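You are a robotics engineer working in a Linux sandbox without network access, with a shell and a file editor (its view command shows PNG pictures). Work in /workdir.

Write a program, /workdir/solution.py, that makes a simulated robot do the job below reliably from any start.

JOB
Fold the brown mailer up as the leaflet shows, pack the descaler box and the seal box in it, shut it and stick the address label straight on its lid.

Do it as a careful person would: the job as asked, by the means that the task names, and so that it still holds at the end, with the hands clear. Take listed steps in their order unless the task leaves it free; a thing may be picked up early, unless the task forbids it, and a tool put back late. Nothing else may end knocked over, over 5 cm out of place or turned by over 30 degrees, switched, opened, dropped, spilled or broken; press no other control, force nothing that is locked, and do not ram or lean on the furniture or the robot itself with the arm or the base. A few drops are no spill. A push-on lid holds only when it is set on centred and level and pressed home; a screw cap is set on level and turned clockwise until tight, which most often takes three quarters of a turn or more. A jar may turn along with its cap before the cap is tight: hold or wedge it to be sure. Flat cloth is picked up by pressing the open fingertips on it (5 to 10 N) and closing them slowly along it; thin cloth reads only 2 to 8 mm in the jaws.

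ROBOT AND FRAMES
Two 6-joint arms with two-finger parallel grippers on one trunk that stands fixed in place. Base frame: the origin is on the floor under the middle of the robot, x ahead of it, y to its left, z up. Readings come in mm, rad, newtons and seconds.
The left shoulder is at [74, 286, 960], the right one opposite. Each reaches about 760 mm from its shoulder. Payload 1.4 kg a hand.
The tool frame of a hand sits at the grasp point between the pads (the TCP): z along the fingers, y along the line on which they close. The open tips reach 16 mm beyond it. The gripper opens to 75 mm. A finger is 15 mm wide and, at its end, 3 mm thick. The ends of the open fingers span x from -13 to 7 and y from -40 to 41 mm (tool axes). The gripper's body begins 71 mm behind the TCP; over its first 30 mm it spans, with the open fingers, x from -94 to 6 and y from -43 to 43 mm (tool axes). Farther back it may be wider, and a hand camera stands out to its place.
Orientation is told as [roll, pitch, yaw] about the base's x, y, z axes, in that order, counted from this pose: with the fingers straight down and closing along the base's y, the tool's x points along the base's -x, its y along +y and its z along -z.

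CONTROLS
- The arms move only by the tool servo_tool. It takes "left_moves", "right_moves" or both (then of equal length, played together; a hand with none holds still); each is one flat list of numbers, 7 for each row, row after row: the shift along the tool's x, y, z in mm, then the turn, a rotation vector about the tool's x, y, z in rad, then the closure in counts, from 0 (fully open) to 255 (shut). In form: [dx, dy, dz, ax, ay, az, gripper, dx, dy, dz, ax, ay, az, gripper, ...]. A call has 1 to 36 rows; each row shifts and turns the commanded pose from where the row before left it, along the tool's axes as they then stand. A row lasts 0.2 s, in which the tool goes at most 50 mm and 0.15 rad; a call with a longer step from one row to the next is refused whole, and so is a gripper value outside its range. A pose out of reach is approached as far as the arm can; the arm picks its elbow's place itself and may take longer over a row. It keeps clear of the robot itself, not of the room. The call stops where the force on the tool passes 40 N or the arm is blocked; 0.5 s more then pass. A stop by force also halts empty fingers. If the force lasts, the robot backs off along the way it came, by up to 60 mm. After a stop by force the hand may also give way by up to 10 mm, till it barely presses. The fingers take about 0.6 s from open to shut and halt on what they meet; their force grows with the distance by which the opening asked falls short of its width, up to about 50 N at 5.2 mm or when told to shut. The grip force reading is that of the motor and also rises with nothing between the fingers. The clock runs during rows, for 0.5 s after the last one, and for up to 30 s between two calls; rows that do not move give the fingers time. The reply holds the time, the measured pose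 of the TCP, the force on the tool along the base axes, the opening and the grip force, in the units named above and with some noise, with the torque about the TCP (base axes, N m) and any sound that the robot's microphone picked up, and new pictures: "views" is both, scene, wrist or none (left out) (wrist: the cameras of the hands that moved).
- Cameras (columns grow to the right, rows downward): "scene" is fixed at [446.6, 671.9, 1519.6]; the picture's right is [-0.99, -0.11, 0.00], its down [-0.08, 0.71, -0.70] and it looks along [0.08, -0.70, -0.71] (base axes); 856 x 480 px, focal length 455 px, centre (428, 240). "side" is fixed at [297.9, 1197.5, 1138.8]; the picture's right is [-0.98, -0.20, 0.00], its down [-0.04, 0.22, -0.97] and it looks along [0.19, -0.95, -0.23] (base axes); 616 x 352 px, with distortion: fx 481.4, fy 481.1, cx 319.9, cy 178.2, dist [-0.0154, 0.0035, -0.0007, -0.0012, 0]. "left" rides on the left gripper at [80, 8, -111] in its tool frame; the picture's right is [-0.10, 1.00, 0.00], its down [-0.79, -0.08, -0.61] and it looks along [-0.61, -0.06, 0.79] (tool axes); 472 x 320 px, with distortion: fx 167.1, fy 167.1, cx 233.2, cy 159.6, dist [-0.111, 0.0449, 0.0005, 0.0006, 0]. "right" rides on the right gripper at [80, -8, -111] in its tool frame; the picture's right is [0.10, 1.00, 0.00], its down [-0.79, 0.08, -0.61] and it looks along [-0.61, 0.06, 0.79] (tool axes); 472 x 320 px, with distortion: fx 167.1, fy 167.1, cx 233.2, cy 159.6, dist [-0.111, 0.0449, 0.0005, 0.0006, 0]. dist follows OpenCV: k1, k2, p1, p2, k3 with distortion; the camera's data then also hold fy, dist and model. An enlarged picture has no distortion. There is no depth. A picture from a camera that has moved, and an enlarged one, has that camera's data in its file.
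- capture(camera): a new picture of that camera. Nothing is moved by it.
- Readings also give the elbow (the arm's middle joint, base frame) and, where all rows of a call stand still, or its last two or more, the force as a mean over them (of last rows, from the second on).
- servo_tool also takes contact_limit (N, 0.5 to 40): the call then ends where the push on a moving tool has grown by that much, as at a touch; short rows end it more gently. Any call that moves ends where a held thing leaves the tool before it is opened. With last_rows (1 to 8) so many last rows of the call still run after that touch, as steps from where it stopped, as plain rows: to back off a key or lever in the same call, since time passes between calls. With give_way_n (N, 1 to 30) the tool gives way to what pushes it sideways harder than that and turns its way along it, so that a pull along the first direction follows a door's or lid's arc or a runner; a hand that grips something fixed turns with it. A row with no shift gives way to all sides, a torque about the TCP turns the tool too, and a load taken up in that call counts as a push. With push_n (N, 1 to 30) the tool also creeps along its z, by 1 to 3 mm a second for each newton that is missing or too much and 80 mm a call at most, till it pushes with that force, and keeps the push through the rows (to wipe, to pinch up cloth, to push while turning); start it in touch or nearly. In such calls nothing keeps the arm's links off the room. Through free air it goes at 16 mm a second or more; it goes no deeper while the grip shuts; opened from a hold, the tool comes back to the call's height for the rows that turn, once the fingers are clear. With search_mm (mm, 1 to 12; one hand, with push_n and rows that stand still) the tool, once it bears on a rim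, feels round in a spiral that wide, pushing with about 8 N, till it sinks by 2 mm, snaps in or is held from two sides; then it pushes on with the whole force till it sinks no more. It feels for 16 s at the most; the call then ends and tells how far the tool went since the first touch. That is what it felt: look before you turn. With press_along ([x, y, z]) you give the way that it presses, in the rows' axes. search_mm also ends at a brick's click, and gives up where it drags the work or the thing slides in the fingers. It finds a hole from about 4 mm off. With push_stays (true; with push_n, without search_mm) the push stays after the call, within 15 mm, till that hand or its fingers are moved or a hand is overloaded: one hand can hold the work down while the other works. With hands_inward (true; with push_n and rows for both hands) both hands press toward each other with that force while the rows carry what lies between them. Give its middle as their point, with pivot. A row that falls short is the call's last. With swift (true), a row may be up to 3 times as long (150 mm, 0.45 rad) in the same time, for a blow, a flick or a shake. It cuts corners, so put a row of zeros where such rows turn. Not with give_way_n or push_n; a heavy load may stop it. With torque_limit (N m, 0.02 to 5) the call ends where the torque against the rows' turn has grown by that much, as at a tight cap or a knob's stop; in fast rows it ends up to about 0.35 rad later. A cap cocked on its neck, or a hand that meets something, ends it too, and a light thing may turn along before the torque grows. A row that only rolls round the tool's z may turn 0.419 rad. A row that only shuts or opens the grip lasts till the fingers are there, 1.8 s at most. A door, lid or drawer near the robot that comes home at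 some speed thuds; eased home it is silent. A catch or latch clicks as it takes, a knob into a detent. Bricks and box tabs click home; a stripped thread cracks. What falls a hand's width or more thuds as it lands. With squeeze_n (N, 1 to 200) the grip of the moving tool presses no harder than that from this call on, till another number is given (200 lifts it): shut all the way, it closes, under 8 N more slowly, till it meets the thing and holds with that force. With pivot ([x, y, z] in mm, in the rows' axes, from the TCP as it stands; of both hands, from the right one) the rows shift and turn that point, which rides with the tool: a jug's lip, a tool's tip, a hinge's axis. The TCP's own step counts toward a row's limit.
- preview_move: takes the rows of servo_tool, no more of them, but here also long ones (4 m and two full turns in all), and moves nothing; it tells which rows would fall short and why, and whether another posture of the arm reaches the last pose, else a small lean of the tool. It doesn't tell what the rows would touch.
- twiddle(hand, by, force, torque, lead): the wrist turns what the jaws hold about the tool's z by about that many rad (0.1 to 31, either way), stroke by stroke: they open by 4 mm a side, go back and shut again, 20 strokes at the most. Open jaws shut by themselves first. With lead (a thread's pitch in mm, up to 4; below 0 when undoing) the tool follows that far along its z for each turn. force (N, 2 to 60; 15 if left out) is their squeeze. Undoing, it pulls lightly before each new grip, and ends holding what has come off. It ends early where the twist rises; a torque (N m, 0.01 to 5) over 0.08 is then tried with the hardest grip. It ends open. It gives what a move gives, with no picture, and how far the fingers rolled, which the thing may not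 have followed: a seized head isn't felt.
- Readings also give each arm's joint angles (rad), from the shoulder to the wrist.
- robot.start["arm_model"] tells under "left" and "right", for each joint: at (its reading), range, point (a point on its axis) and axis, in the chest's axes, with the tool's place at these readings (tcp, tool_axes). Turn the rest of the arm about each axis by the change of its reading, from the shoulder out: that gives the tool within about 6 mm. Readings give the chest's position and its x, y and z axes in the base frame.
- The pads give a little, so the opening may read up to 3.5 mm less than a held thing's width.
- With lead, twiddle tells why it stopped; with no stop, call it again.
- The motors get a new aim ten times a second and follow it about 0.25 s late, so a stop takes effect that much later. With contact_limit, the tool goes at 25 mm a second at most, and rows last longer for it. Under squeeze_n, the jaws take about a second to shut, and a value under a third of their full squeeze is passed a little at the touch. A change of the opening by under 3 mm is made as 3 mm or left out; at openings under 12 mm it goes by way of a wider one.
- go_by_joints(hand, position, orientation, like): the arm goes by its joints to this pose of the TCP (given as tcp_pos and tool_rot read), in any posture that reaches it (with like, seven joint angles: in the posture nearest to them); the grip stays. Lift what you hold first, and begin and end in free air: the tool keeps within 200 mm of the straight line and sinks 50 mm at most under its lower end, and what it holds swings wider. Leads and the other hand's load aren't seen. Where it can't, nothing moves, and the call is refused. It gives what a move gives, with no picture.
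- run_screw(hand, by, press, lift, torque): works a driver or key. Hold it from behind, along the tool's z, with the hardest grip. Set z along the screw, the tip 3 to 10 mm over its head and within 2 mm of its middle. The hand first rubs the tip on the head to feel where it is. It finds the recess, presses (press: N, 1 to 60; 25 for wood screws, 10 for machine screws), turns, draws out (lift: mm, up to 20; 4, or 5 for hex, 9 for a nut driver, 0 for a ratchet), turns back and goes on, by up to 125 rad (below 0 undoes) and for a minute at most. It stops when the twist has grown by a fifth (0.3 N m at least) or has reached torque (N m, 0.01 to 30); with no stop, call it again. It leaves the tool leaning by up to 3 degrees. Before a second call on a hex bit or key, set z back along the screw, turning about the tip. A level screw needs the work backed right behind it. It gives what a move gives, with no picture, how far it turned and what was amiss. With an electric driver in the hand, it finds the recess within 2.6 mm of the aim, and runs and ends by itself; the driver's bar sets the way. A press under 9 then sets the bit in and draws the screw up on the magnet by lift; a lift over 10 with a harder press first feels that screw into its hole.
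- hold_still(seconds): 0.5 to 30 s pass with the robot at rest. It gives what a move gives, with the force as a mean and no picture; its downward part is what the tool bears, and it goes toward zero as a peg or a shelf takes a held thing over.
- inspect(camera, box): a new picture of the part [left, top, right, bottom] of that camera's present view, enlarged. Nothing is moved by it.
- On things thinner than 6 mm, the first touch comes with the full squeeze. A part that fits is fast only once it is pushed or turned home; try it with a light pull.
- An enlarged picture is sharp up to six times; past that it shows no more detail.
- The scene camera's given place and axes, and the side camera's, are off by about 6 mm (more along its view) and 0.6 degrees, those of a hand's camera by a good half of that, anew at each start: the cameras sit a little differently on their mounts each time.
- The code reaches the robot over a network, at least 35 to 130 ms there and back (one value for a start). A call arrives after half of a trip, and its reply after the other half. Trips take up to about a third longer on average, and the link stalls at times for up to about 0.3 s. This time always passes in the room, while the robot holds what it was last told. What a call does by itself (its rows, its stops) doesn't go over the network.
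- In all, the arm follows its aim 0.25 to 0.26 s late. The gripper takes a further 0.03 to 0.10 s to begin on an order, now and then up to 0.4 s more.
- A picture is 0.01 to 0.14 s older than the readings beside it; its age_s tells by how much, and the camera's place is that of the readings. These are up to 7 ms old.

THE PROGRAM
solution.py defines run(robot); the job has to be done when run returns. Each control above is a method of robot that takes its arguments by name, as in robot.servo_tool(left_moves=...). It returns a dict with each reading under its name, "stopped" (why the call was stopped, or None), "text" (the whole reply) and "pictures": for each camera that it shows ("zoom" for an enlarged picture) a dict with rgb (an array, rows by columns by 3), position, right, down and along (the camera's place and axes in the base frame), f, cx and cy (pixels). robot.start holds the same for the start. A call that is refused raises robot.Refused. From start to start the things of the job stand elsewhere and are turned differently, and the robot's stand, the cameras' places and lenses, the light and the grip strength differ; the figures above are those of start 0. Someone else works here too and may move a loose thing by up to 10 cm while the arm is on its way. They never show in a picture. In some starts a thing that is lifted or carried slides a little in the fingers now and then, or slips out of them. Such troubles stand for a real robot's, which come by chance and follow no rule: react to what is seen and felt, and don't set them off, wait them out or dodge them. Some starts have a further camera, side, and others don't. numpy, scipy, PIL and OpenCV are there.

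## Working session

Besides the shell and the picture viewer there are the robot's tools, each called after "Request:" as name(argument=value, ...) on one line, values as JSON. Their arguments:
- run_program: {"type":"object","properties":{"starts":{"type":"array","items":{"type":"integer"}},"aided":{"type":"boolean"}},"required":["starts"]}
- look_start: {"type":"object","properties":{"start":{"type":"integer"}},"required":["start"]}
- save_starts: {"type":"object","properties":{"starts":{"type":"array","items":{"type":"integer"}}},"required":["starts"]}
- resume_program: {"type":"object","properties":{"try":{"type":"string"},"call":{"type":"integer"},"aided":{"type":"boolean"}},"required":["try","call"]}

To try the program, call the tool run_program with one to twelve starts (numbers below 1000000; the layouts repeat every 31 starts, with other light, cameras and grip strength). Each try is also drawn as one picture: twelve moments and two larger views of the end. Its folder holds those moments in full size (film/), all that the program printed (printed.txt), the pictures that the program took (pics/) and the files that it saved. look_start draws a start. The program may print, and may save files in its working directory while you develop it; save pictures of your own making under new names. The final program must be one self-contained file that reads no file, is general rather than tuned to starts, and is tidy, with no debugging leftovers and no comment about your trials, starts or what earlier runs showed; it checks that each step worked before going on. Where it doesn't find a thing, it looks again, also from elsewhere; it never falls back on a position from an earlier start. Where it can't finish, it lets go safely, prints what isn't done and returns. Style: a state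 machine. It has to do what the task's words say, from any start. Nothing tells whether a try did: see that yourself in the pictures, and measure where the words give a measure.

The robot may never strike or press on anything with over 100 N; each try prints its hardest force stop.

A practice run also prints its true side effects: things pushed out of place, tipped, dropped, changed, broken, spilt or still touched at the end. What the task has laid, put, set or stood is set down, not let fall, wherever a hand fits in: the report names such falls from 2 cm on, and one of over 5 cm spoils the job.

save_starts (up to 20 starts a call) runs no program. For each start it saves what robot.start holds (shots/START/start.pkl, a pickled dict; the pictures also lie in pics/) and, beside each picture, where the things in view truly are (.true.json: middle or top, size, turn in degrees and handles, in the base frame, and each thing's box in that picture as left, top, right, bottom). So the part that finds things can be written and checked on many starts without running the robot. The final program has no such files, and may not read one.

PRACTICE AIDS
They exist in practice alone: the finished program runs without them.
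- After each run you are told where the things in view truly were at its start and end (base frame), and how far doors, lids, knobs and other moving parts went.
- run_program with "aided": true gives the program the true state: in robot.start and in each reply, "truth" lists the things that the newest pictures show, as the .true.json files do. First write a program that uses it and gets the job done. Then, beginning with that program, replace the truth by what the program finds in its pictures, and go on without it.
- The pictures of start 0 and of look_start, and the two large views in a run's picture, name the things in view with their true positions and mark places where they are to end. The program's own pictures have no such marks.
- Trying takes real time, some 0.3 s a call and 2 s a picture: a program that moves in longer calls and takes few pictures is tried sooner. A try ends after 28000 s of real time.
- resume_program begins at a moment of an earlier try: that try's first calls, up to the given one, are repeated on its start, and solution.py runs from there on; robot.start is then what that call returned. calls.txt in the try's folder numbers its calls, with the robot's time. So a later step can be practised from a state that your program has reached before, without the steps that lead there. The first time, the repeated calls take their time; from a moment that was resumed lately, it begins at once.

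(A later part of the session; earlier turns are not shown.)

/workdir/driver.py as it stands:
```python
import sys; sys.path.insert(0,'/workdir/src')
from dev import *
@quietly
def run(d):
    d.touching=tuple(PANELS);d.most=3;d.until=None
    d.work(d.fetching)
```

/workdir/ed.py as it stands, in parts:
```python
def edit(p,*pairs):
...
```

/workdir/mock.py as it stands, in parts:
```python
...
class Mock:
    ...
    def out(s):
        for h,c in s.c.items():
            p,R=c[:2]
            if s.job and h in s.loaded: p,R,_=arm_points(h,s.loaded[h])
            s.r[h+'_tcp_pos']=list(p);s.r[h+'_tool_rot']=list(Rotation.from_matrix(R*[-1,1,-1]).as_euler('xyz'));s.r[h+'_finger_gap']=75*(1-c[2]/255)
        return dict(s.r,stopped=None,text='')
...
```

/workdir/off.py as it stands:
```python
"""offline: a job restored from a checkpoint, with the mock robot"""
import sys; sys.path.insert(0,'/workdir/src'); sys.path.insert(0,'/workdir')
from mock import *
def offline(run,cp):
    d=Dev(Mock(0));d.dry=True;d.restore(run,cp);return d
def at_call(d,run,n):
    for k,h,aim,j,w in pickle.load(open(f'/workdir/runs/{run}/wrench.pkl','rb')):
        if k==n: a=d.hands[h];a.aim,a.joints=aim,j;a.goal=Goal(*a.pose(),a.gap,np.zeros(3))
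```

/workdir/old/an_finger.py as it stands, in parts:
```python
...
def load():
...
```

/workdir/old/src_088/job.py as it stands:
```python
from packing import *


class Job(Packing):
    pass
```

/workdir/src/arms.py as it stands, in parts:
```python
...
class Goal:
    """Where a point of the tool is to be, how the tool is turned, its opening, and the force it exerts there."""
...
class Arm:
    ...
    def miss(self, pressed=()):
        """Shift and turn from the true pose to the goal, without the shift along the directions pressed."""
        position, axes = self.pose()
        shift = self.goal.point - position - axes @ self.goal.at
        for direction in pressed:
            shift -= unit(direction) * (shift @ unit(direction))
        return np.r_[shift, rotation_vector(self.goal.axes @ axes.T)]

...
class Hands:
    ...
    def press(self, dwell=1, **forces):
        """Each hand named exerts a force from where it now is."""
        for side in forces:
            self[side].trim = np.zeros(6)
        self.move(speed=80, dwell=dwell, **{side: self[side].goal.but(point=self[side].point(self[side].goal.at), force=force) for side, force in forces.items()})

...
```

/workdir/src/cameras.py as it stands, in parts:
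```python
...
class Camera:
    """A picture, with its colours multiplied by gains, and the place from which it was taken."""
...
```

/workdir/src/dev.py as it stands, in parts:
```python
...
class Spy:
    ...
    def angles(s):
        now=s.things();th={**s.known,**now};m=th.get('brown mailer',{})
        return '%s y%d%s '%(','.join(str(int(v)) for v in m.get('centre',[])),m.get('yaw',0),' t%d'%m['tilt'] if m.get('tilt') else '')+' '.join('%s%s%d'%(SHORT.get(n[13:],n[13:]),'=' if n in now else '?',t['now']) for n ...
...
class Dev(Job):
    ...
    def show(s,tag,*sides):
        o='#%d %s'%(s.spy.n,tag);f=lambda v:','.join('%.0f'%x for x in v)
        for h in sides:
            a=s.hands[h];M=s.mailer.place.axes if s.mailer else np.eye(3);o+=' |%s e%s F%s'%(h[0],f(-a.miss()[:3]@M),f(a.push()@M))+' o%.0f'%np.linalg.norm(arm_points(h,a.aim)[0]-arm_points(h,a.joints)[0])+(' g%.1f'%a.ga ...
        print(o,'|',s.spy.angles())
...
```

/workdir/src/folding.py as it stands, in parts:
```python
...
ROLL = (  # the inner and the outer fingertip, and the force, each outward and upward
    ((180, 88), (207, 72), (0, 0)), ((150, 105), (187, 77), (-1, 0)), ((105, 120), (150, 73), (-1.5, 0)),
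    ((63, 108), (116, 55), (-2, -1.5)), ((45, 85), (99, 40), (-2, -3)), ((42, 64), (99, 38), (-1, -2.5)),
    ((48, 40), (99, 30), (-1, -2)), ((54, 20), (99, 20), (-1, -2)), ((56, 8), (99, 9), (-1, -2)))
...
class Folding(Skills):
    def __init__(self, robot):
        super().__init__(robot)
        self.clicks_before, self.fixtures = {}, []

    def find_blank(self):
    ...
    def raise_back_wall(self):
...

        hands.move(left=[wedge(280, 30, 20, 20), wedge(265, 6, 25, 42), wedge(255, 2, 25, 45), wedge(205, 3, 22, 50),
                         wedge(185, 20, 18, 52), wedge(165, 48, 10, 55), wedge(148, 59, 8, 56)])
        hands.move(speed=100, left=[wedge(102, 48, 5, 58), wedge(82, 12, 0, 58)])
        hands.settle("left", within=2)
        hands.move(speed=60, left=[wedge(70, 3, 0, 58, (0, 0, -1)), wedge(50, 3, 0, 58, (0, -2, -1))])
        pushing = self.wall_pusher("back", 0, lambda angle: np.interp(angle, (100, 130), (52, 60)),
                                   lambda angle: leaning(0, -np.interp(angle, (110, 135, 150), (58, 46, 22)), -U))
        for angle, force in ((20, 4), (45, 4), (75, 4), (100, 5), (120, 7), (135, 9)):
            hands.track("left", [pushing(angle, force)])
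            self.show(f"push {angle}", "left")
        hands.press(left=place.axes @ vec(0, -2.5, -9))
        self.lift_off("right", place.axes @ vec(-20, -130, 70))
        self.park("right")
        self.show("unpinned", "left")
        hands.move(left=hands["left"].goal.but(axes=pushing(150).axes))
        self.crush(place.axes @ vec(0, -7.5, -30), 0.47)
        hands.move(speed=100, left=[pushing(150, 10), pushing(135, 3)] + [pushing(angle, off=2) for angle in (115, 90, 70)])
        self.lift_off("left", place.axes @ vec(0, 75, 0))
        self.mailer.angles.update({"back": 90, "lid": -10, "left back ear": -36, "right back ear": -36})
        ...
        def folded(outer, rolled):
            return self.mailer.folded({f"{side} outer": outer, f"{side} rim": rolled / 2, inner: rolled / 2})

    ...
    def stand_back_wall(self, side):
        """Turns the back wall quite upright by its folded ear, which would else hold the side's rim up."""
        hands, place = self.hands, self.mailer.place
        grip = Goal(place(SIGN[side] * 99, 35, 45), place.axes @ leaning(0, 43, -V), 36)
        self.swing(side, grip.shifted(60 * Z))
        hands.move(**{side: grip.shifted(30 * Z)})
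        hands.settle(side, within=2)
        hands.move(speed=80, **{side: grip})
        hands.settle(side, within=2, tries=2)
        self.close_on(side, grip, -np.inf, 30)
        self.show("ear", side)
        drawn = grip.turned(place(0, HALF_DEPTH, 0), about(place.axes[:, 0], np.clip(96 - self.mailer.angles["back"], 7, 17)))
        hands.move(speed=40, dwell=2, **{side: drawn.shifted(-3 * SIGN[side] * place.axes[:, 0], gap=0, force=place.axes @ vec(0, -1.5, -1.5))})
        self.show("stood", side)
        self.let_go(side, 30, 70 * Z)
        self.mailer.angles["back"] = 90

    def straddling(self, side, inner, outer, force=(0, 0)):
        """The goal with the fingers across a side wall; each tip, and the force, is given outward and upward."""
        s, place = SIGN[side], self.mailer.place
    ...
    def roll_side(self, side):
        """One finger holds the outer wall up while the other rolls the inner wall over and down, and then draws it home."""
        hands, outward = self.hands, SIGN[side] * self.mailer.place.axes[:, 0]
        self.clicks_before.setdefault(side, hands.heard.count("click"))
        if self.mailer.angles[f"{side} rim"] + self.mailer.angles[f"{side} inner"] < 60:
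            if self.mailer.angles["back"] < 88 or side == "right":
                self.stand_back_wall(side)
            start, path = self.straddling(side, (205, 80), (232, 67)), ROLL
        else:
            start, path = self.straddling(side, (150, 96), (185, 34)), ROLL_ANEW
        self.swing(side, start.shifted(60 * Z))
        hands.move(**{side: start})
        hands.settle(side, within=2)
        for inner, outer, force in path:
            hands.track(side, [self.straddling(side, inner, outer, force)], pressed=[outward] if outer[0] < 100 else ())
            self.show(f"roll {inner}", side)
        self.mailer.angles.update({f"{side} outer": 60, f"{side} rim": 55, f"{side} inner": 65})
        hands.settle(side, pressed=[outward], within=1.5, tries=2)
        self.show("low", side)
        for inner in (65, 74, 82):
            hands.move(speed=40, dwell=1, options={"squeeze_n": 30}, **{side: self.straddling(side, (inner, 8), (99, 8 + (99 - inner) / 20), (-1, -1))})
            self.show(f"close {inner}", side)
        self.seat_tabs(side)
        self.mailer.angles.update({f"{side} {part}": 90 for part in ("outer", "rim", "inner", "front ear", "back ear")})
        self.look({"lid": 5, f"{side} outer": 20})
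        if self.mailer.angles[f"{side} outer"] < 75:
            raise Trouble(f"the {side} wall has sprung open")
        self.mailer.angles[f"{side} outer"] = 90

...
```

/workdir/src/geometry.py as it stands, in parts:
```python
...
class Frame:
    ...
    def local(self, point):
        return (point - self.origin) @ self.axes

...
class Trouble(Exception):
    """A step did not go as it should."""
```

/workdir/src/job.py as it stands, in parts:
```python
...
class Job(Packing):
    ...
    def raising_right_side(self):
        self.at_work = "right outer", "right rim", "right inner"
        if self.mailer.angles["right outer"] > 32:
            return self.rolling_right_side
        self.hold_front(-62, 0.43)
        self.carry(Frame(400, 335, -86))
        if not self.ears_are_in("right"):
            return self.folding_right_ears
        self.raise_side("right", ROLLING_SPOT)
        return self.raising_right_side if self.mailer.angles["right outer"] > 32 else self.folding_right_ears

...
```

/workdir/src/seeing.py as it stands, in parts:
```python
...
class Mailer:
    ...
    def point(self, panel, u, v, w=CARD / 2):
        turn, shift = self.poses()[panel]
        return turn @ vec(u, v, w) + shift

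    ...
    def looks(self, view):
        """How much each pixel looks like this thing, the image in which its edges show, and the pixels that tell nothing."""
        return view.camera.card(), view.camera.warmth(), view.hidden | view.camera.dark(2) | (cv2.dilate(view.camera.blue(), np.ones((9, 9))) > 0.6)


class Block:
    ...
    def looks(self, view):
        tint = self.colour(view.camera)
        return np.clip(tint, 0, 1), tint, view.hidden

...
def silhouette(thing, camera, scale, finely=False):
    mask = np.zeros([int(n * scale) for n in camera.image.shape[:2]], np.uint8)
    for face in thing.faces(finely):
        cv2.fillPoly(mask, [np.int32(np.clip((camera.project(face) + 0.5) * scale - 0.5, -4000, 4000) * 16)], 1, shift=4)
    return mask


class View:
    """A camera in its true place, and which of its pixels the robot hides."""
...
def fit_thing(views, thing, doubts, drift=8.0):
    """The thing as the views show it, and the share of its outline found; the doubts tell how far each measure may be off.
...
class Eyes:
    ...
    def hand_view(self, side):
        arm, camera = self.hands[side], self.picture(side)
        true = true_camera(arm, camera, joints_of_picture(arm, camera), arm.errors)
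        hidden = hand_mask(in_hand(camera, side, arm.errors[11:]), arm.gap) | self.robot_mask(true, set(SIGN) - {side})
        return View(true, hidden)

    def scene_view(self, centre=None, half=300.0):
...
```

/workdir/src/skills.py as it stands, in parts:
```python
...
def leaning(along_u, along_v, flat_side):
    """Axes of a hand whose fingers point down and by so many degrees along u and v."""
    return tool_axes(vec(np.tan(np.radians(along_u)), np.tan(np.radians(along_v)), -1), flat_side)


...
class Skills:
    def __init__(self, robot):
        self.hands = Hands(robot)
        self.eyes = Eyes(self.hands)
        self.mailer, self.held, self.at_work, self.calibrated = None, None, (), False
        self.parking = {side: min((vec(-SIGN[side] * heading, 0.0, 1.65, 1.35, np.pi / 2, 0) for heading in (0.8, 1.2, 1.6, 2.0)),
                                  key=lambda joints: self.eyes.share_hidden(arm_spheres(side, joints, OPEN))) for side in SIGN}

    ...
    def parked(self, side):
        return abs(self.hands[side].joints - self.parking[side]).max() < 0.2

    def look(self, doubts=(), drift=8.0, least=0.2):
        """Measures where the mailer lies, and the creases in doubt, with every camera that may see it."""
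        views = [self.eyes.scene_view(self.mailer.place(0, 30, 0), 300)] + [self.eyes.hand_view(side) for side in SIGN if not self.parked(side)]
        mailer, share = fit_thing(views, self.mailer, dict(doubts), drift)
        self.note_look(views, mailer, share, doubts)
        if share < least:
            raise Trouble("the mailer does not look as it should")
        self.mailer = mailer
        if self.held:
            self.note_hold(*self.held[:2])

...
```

```bash
cd /workdir && python3 - <<'E'
from ed import edit
edit('src/folding.py',
('(120, 7), (135, 9)):','(120, 7), (133, 9), (141, 11)):'),
('''        hands.press(left=place.axes @ vec(0, -2.5, -9))''','''        hands.press(left=place.axes @ vec(0, -2.5, -9))'''),
('Goal(place(SIGN[side] * 99, 35, 45), place.axes @ leaning(0, 43, -V), 36)','Goal(place(SIGN[side] * 99, 35, 49), place.axes @ leaning(0, 43, -V), 36)'),
('''        self.mailer.angles["back"] = 90

    def straddling''','''        self.mailer.angles["back"] = 90
        self.look({f"{side} outer": 15}, 4)

    def straddling'''),
('''            start, path = self.straddling(side, (205, 80), (232, 67)), ROLL
''','''            u, _, height = abs(self.mailer.place.local(self.mailer.point(f"{side} inner", SIGN[side] * SIDE_EDGE, 0)))
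            edge = vec(max(u, 180), min(height, 101))
            start, path = self.straddling(side, edge + (25, -21), edge + (48, -32)), ((edge + (2, -21), edge + (27, -34), (0, 0)), *ROLL)
'''),
('''            self.show(f"roll {inner}", side)
''','''            self.show(f"roll {inner}", side)
            if np.linalg.norm(hands[side].miss()[:3]) > 22:
                raise Trouble(f"the {side} hand was caught in rolling the wall")
'''),
('        self.clicks_before, self.fixtures = {}, []\n','        self.clicks_before = {}\n'),
)
edit('src/skills.py',
('''        self.mailer, self.held, self.at_work, self.calibrated = None, None, (), False
''','''        self.mailer, self.held, self.at_work, self.fixtures, self.calibrated = None, None, (), [], False
'''),
('''        views = [self.eyes.scene_view(self.mailer.place(0, 30, 0), 300)] + [self.eyes.hand_view(side) for side in SIGN if not self.parked(side)]
''','''        views = [self.eyes.scene_view(self.mailer.place(0, 30, 0), 300)] + [self.eyes.hand_view(side) for side in SIGN if not self.parked(side)]
        for fixture in self.fixtures:  # the board is as brown as the mailer
            views[0].hidden |= silhouette(fixture, views[0].camera, 1.0)
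'''))
edit('src/job.py',
('''        self.at_work = "right outer", "right rim", "right inner"''','''        self.at_work = "front", "back", "right outer", "right rim", "right inner"'''))
E
cat > /tmp/t1.py <<'E'
import sys; sys.path.insert(0,'/workdir')
from off import *
d=offline('117_start87','folding_right_wing')
for n in ('0707','0711'):
    vs,prior,doubts,drift,res,share,truth,state=pickle.load(open(f'/workdir/runs/117_start87/look_{n}.pkl','rb'))
    views=[]
    for c,h in vs:
        cam=Camera.__new__(Camera);vars(cam).update(c);cam.image=np.float32(cam.image);views.append(View(cam,h))
    for mask in (0,1):
        if mask:
            for f in d.fixtures: views[0].hidden|=silhouette(f,views[0].camera,1.0)
        m,s=fit_thing(views,prior,doubts,drift);print(n,mask,s,m.place.origin,{k:round(m.angles[k]) for k in doubts},prior.angles['right wing'])
E
python3 /tmp/t1.py; cp driver.py solution.py; python3 mock.py 2 2>&1 | tail -12
```

```text
0707 0 0.647887323943662 [401.  166.8 740. ] {'lid': -2, 'right wing': 43} 90.72
0707 1 0.6958174904942965 [401.1 166.8 740. ] {'lid': -2, 'right wing': 44} 90.72
0711 0 0.6614583333333334 [399.6 167.6 740. ] {'lid': -2, 'right wing': 35} 42.77166998644645
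0711 1 0.7730061349693251 [400.9 166.9 740. ] {'lid': -2, 'right wing': 42} 42.77166998644645
MOCK raising_right_ carry 271 {'right feeder': 1}
MOCK raising_right_ carry 274 {'right feeder': 1}
MOCK raising_right_ raise_side 369 {'right feeder': 1}
MOCK raising_right_ raise_side 376 {'right feeder': 1}
MOCK raising_right_ raise_side 378 {'right feeder': 1}
MOCK raising_right_ raise_side 379 {'right feeder': 1}
MOCK rolling_right_ roll_side 424 {'right feeder': 9}
MOCK rolling_right_ roll_side 427 {'right feeder': 11}
MOCK shutting lean_lid 550 {'left trunk': -2}
MOCK shutting pin 168 {'right table': -1}
MOCK shutting bear_down 174 {'right table': -1}
mock done []
```

```bash
cd /workdir && cat > /tmp/t1.py <<'E'
import sys; sys.path.insert(0,'/workdir')
from off import *
vs,prior,doubts,drift,res,share,truth,state=pickle.load(open(f'/workdir/runs/117_start87/look_0707.pkl','rb'))
views=[]
for c,h in vs:
    cam=Camera.__new__(Camera);vars(cam).update(c);cam.image=np.float32(cam.image);views.append(View(cam,h))
rows=[]
for k in (0,2):
    v=views[k];lk,img,hid=res.looks(v);out=[]
    for ang in (43,91):
        m=res.folded({'right wing':ang});im=np.ascontiguousarray(np.uint8(v.camera.image[...,::-1]))
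        sil=silhouette(m,v.camera,1.0);print(k,ang,((lk-.5)*(hid==0)*sil).sum())
        im[hid>0]=im[hid>0]//2+np.uint8([60,0,60])
        K=2 if k==0 else 3
        im=cv2.resize(im,None,fx=K,fy=K)
        cs,_=cv2.findContours(cv2.resize(sil,None,fx=K,fy=K),cv2.RETR_LIST,cv2.CHAIN_APPROX_NONE);cv2.drawContours(im,cs,-1,(0,0,255),1)
        out.append(im[:500,500:1100] if k==0 else im[:500,400:1000])
    l=cv2.resize(np.uint8(lk*255),None,fx=K,fy=K);l=cv2.cvtColor(l,cv2.COLOR_GRAY2BGR);out.append(l[:500,500:1100] if k==0 else l[:500,400:1000])
    rows.append(np.hstack(out))
cv2.imwrite('/workdir/pics/m.png',np.vstack(rows))
E
python3 /tmp/t1.py
```

```text
0 43 7877.3477
0 91 7813.3477
2 43 76.54747
2 91 73.04747
```

View /workdir/pics/m.png

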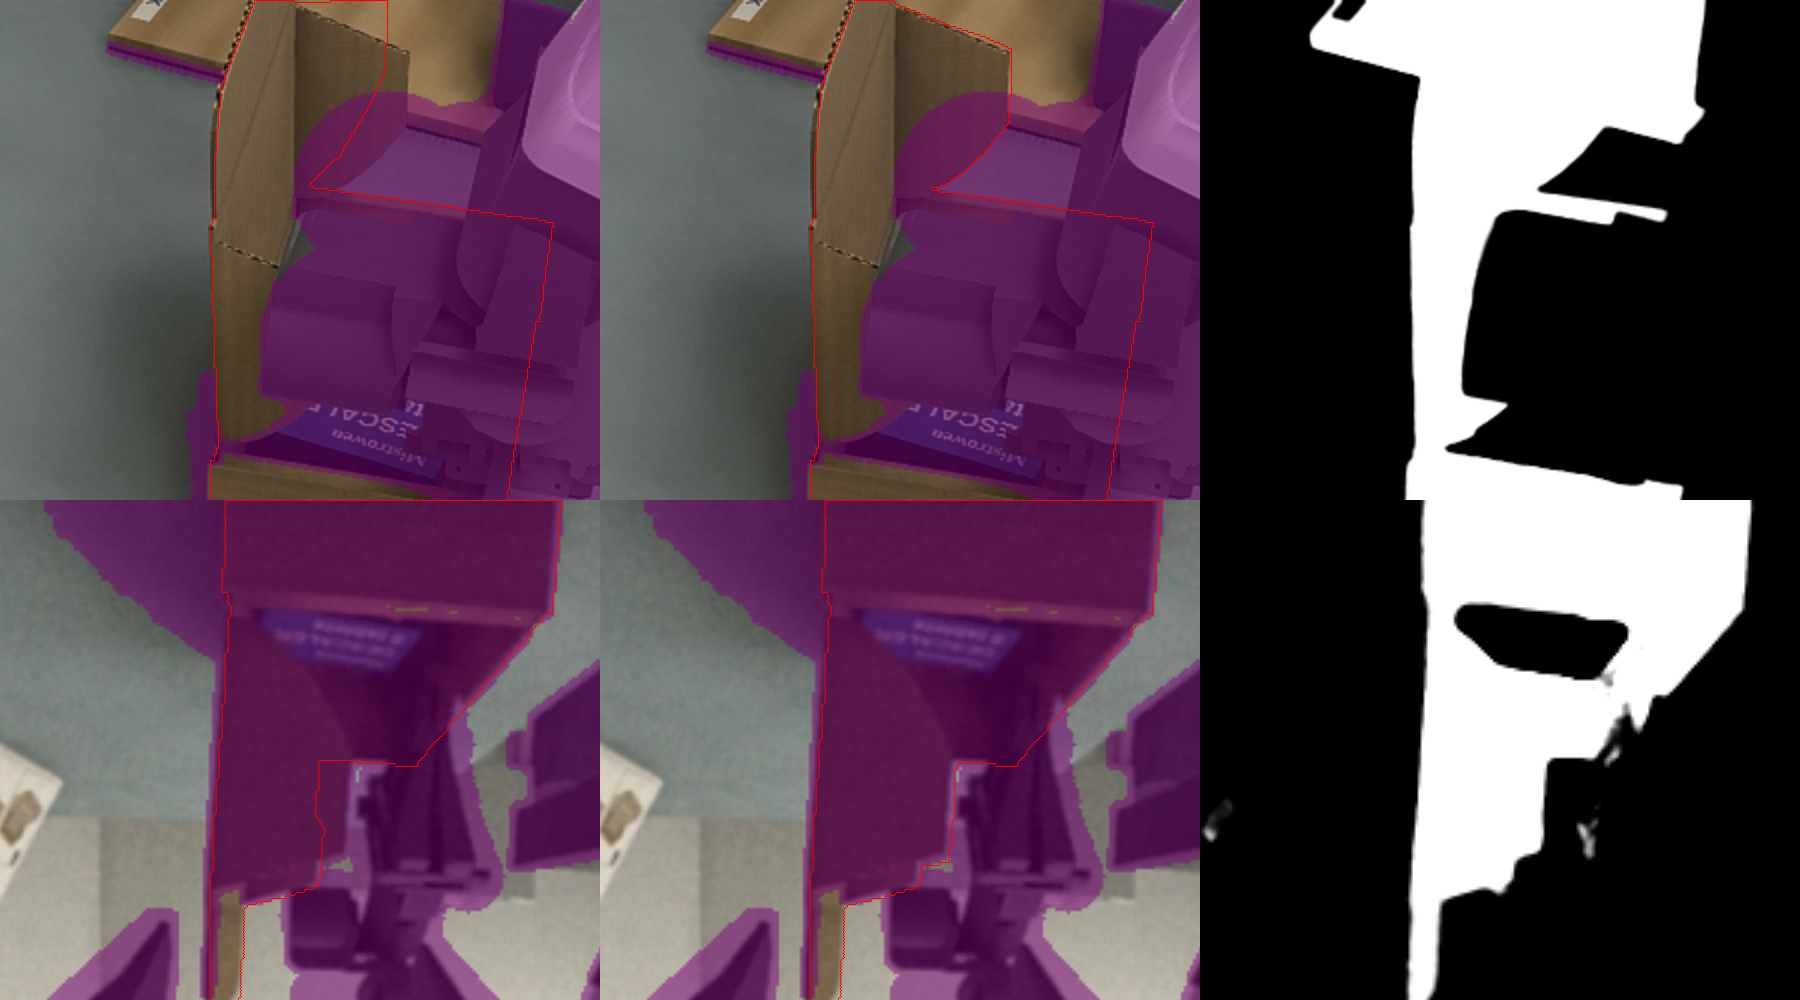

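```bash
cd /workdir && ls && wc -l src/*.py && ls runs | tail -15
```

```text
build.py
driver.py
ed.py
fit.py
layouts.json
lg.py
mock.py
mont.py
off.py
old
pics
plot.py
rect.py
res.sh
runs
scan.py
seenstat.py
shots
solution.py
src
start0
state_a.pkl
state_b.pkl
t3.py
t_vis.py
tips.py
truepose.json
   354 src/arms.py
   268 src/cameras.py
    99 src/dev.py
   618 src/folding.py
    85 src/geometry.py
   267 src/job.py
    71 src/mailer.py
   401 src/packing.py
   270 src/seeing.py
   330 src/skills.py
  2763 total
113_start70
114_start70
115_start64
115_start72
115_start80
115_start81
115_start84
115_start85
116_start64
117_start86
117_start87
117_start88
117_start89
117_start90
117_start91
```

```bash
cd /workdir && cat src/job.py
```

```text
from packing import *

# ---------------------------------------------------------------- the state machine

MOST_VISITS, MOST_TROUBLES = 16, 4
MOST_ASKEW, MOST_PROUD = 6.0, 8.0


class Job(Packing):
    """Each state looks at how things stand, does its step if that is still to do, and names the state that follows.
    After trouble the hands let go, the mailer is looked over, and the same state is entered anew."""

    def work(self, state):
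        troubled, visits, troubles = False, Counter(), Counter()
        while state and visits[state] < MOST_VISITS and troubles[state] < MOST_TROUBLES:
            visits[state] += 1
            try:
                if troubled:
                    self.recover()
                self.mark(state.__name__)
                state, troubled = state(), False
            except (Trouble, ValueError, self.hands.robot.Refused) as trouble:
                print(f"Trouble in {state.__name__.replace('_', ' ')}: {trouble}")
                self.note_trouble()
                troubles[state] += 1
                troubled = True
        if state:
            print(f"Not done: {state.__name__.replace('_', ' ')}, and the steps after it")
        self.leave()

    def recover(self):
        self.clear_hands()
        if not self.at_work:
            self.find_blank()
        if self.calibrated:
            self.look(drift=30, least=0)
            self.lookout("left", self.mailer.place(0, 0, 30), 340)
            self.look(dict.fromkeys(self.at_work, 40), 20, least=0)
            self.look(dict.fromkeys(self.at_work, 12), least=0.25)
            self.park("left")

    def leave(self):
        for step in (self.clear_hands, self.put_back):
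            try:
                step()
            except (Trouble, self.hands.robot.Refused) as trouble:
                print(f"Not done: taking the hands clear ({trouble})")

    def fetching(self):
        self.find_blank()
        if self.lies_at(TURNING_SPOT, 30):
            return self.calibrating
        self.slide_blank(TURNING_SPOT)
        return self.fetching

    def calibrating(self):
        if not self.lies_at(TURNING_SPOT, 45):
            return self.fetching
        self.calibrate()
        return self.placing

    def placing(self):
        self.at_work, yaw = (), self.mailer.place.yaw
        if abs(yaw - WALL_SPOT.yaw) < 9:
            if self.lies_at(WALL_SPOT, 35):
                return self.raising_back
            self.park("right")
            self.slide_blank(WALL_SPOT)
        elif not self.lies_at(TURNING_SPOT, 60):
            self.park("right")
            self.slide_blank(TURNING_SPOT)
        elif yaw < -60:
            self.turn_blank(-48, vec(-205, 57, 0), -V)
        else:
            s = np.sign(WALL_SPOT.yaw - yaw)
            self.turn_blank(WALL_SPOT.yaw, vec(s * 83, 265, 0), -s * U)
        self.look(drift=20)
        return self.placing

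    def raising_back(self):
        self.at_work, angles = ("back", "lid", "flap"), self.mailer.angles
        if angles["back"] > 80:
            return self.raising_front
        if not self.lies_at(WALL_SPOT, 45):
            self.slide_blank(WALL_SPOT)
            self.look(drift=20)
        self.raise_back_wall()
        return self.raising_back

    def raising_front(self):
        self.at_work = "front", "back", "lid"
        if self.mailer.angles["front"] > 62:
            self.park("right")
            return self.folding_right_ears
        if self.mailer.angles["front"] < 33:
            self.wedge_front_wall()
            self.lift_front_wall()
        if self.mailer.angles["front"] < 33:
            raise Trouble("the front wall was not lifted")
        self.overfold_front_wall()
        return self.raising_front

    def folding_right_ears(self):
        self.at_work = "front", "back", "right back ear", "right front ear"
        self.hold_front(-62, 0.43)
        self.carry(Frame(385, 285, -86))
        self.fold_ears("right")
        return self.raising_right_side

    def raising_right_side(self):
        self.at_work = "front", "back", "right outer", "right rim", "right inner"
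        if self.mailer.angles["right outer"] > 32:
            return self.rolling_right_side
        self.hold_front(-62, 0.43)
        self.carry(Frame(400, 335, -86))
        if not self.ears_are_in("right"):
            return self.folding_right_ears
        self.raise_side("right", ROLLING_SPOT)
        return self.raising_right_side if self.mailer.angles["right outer"] > 32 else self.folding_right_ears

    def rolling_right_side(self):
        self.hold_front(-62, 0.43)
        self.carry(ROLLING_SPOT)
        self.roll_side("right")
        return self.folding_left_ears

    def folding_left_ears(self):
        self.at_work = "lid", "left back ear", "left front ear"
        self.hold_side("right")
        self.carry(LEFT_SIDE_SPOT)
        self.fold_ears("left")
        return self.raising_left_side

    def raising_left_side(self):
        self.at_work = "left outer", "left rim", "left inner"
        if self.mailer.angles["left outer"] > 32:
            return self.rolling_left_side
        self.hold_side("right")
        self.carry(LEFT_SIDE_SPOT)
        if not self.ears_are_in("left"):
            return self.folding_left_ears
        self.raise_side("left")
        return self.raising_left_side if self.mailer.angles["left outer"] > 32 else self.folding_left_ears

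    def rolling_left_side(self):
        self.hold_side("right")
        self.carry(LEFT_SIDE_SPOT)
        self.roll_side("left")
        return self.placing_for_packing

    def placing_for_packing(self):
        self.at_work = ("lid",)
        self.hold_side("left")
        self.park("right")
        self.carry(Frame(430, 172, -55), 2)
        self.clear_hands()
        self.look({"lid": 8})
        return self.surveying

    def surveying(self):
        self.find_label()
        self.find(SEALS)
        return self.packing

    def packing(self):
        left_out = [carton for carton in (DESCALER, SEALS) if carton.name not in self.packed]
        if not left_out:
            return self.placing_for_wings
        if not self.hands["right"].loaded and not any(self.fetch(carton) for carton in left_out):
            raise Trouble(f"the {left_out[0].name} lies out of reach")
        if self.hands["right"].loaded:
            self.put()
        return self.packing

    def placing_for_wings(self):
        self.park("right")
        self.look({"lid": 8})
        self.hold_side("left")
        self.carry(Frame(415, 225, -56), 2)
        return self.folding_left_wing

    def folding_left_wing(self):
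        self.at_work = "lid", "left wing"
        if self.mailer.angles["left wing"] > 72:
            return self.folding_right_wing
        self.hold_side("right")
        self.carry(self.mailer.place, 10)
        self.fold_wing("left")
        return self.folding_left_wing

    def folding_right_wing(self):
        self.at_work = "lid", "right wing"
        if self.mailer.angles["right wing"] > 72:
            return self.folding_flap
        self.hold_front(-48, 1.15)
        self.park("right")
        self.carry(Frame(402, 165, -88))
        self.fold_wing("right")
        return self.folding_right_wing

    def folding_flap(self):
        self.at_work = "lid", "flap"
        if self.mailer.angles["flap"] > 40:
            return self.placing_for_lid
        self.hold_front(-48, 1.15)
        self.carry(Frame(380, 156, -90), within=6)
        self.crease_flap("right")
        return self.folding_flap

    def placing_for_lid(self):
        self.park("right")
        self.hold_front(-48, 1.15)
        self.carry(Frame(380, 202, -84), 2)
        self.release()
        self.look({"lid": 10, "flap": 15})
        return self.shutting

    def shutting(self):
        if self.mailer.angles["lid"] > LID_IS_TUCKED:
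            return self.pressing_lid
        if self.mailer.angles["lid"] < 20:
            self.lean_lid()
        else:
            self.tuck_lid()
        return self.shutting

    def pressing_lid(self):
        if self.press_lid() > MOST_PROUD:
            raise Trouble("the lid does not come down")
        self.look_at_lid()
        return self.peeling_label if self.mailer.angles["lid"] > LID_IS_TUCKED else self.shutting

    def peeling_label(self):
        self.at_work = ("lid",)
        self.find_label()
        self.park("left", "right")
        self.peel()
        return self.sticking_label

    def sticking_label(self):
        side = self.label_plan[0]
        if self.label_is_on_feeder():
            self.hands[side].unload()
            return self.peeling_label
        if self.hands[side].loaded:
            self.stick()
        return self.pressing_label

    def pressing_label(self):
        place = self.label_on_lid()
        if place is None:
            return self.peeling_label
        self.dab(place)
        return self.checking

    def checking(self):
        place = self.label_on_lid()
        self.look_at_lid()
        if self.mailer.angles["lid"] < LID_IS_TUCKED:
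            print("Not done: the lid has come open again")
        if place is None or abs(wrap(place.yaw - self.mailer.place.yaw, 180)) > MOST_ASKEW:
            print("Not done: the label does not lie straight on the lid")


def run(robot):
    job = Job(robot)
    job.work(job.fetching)
```

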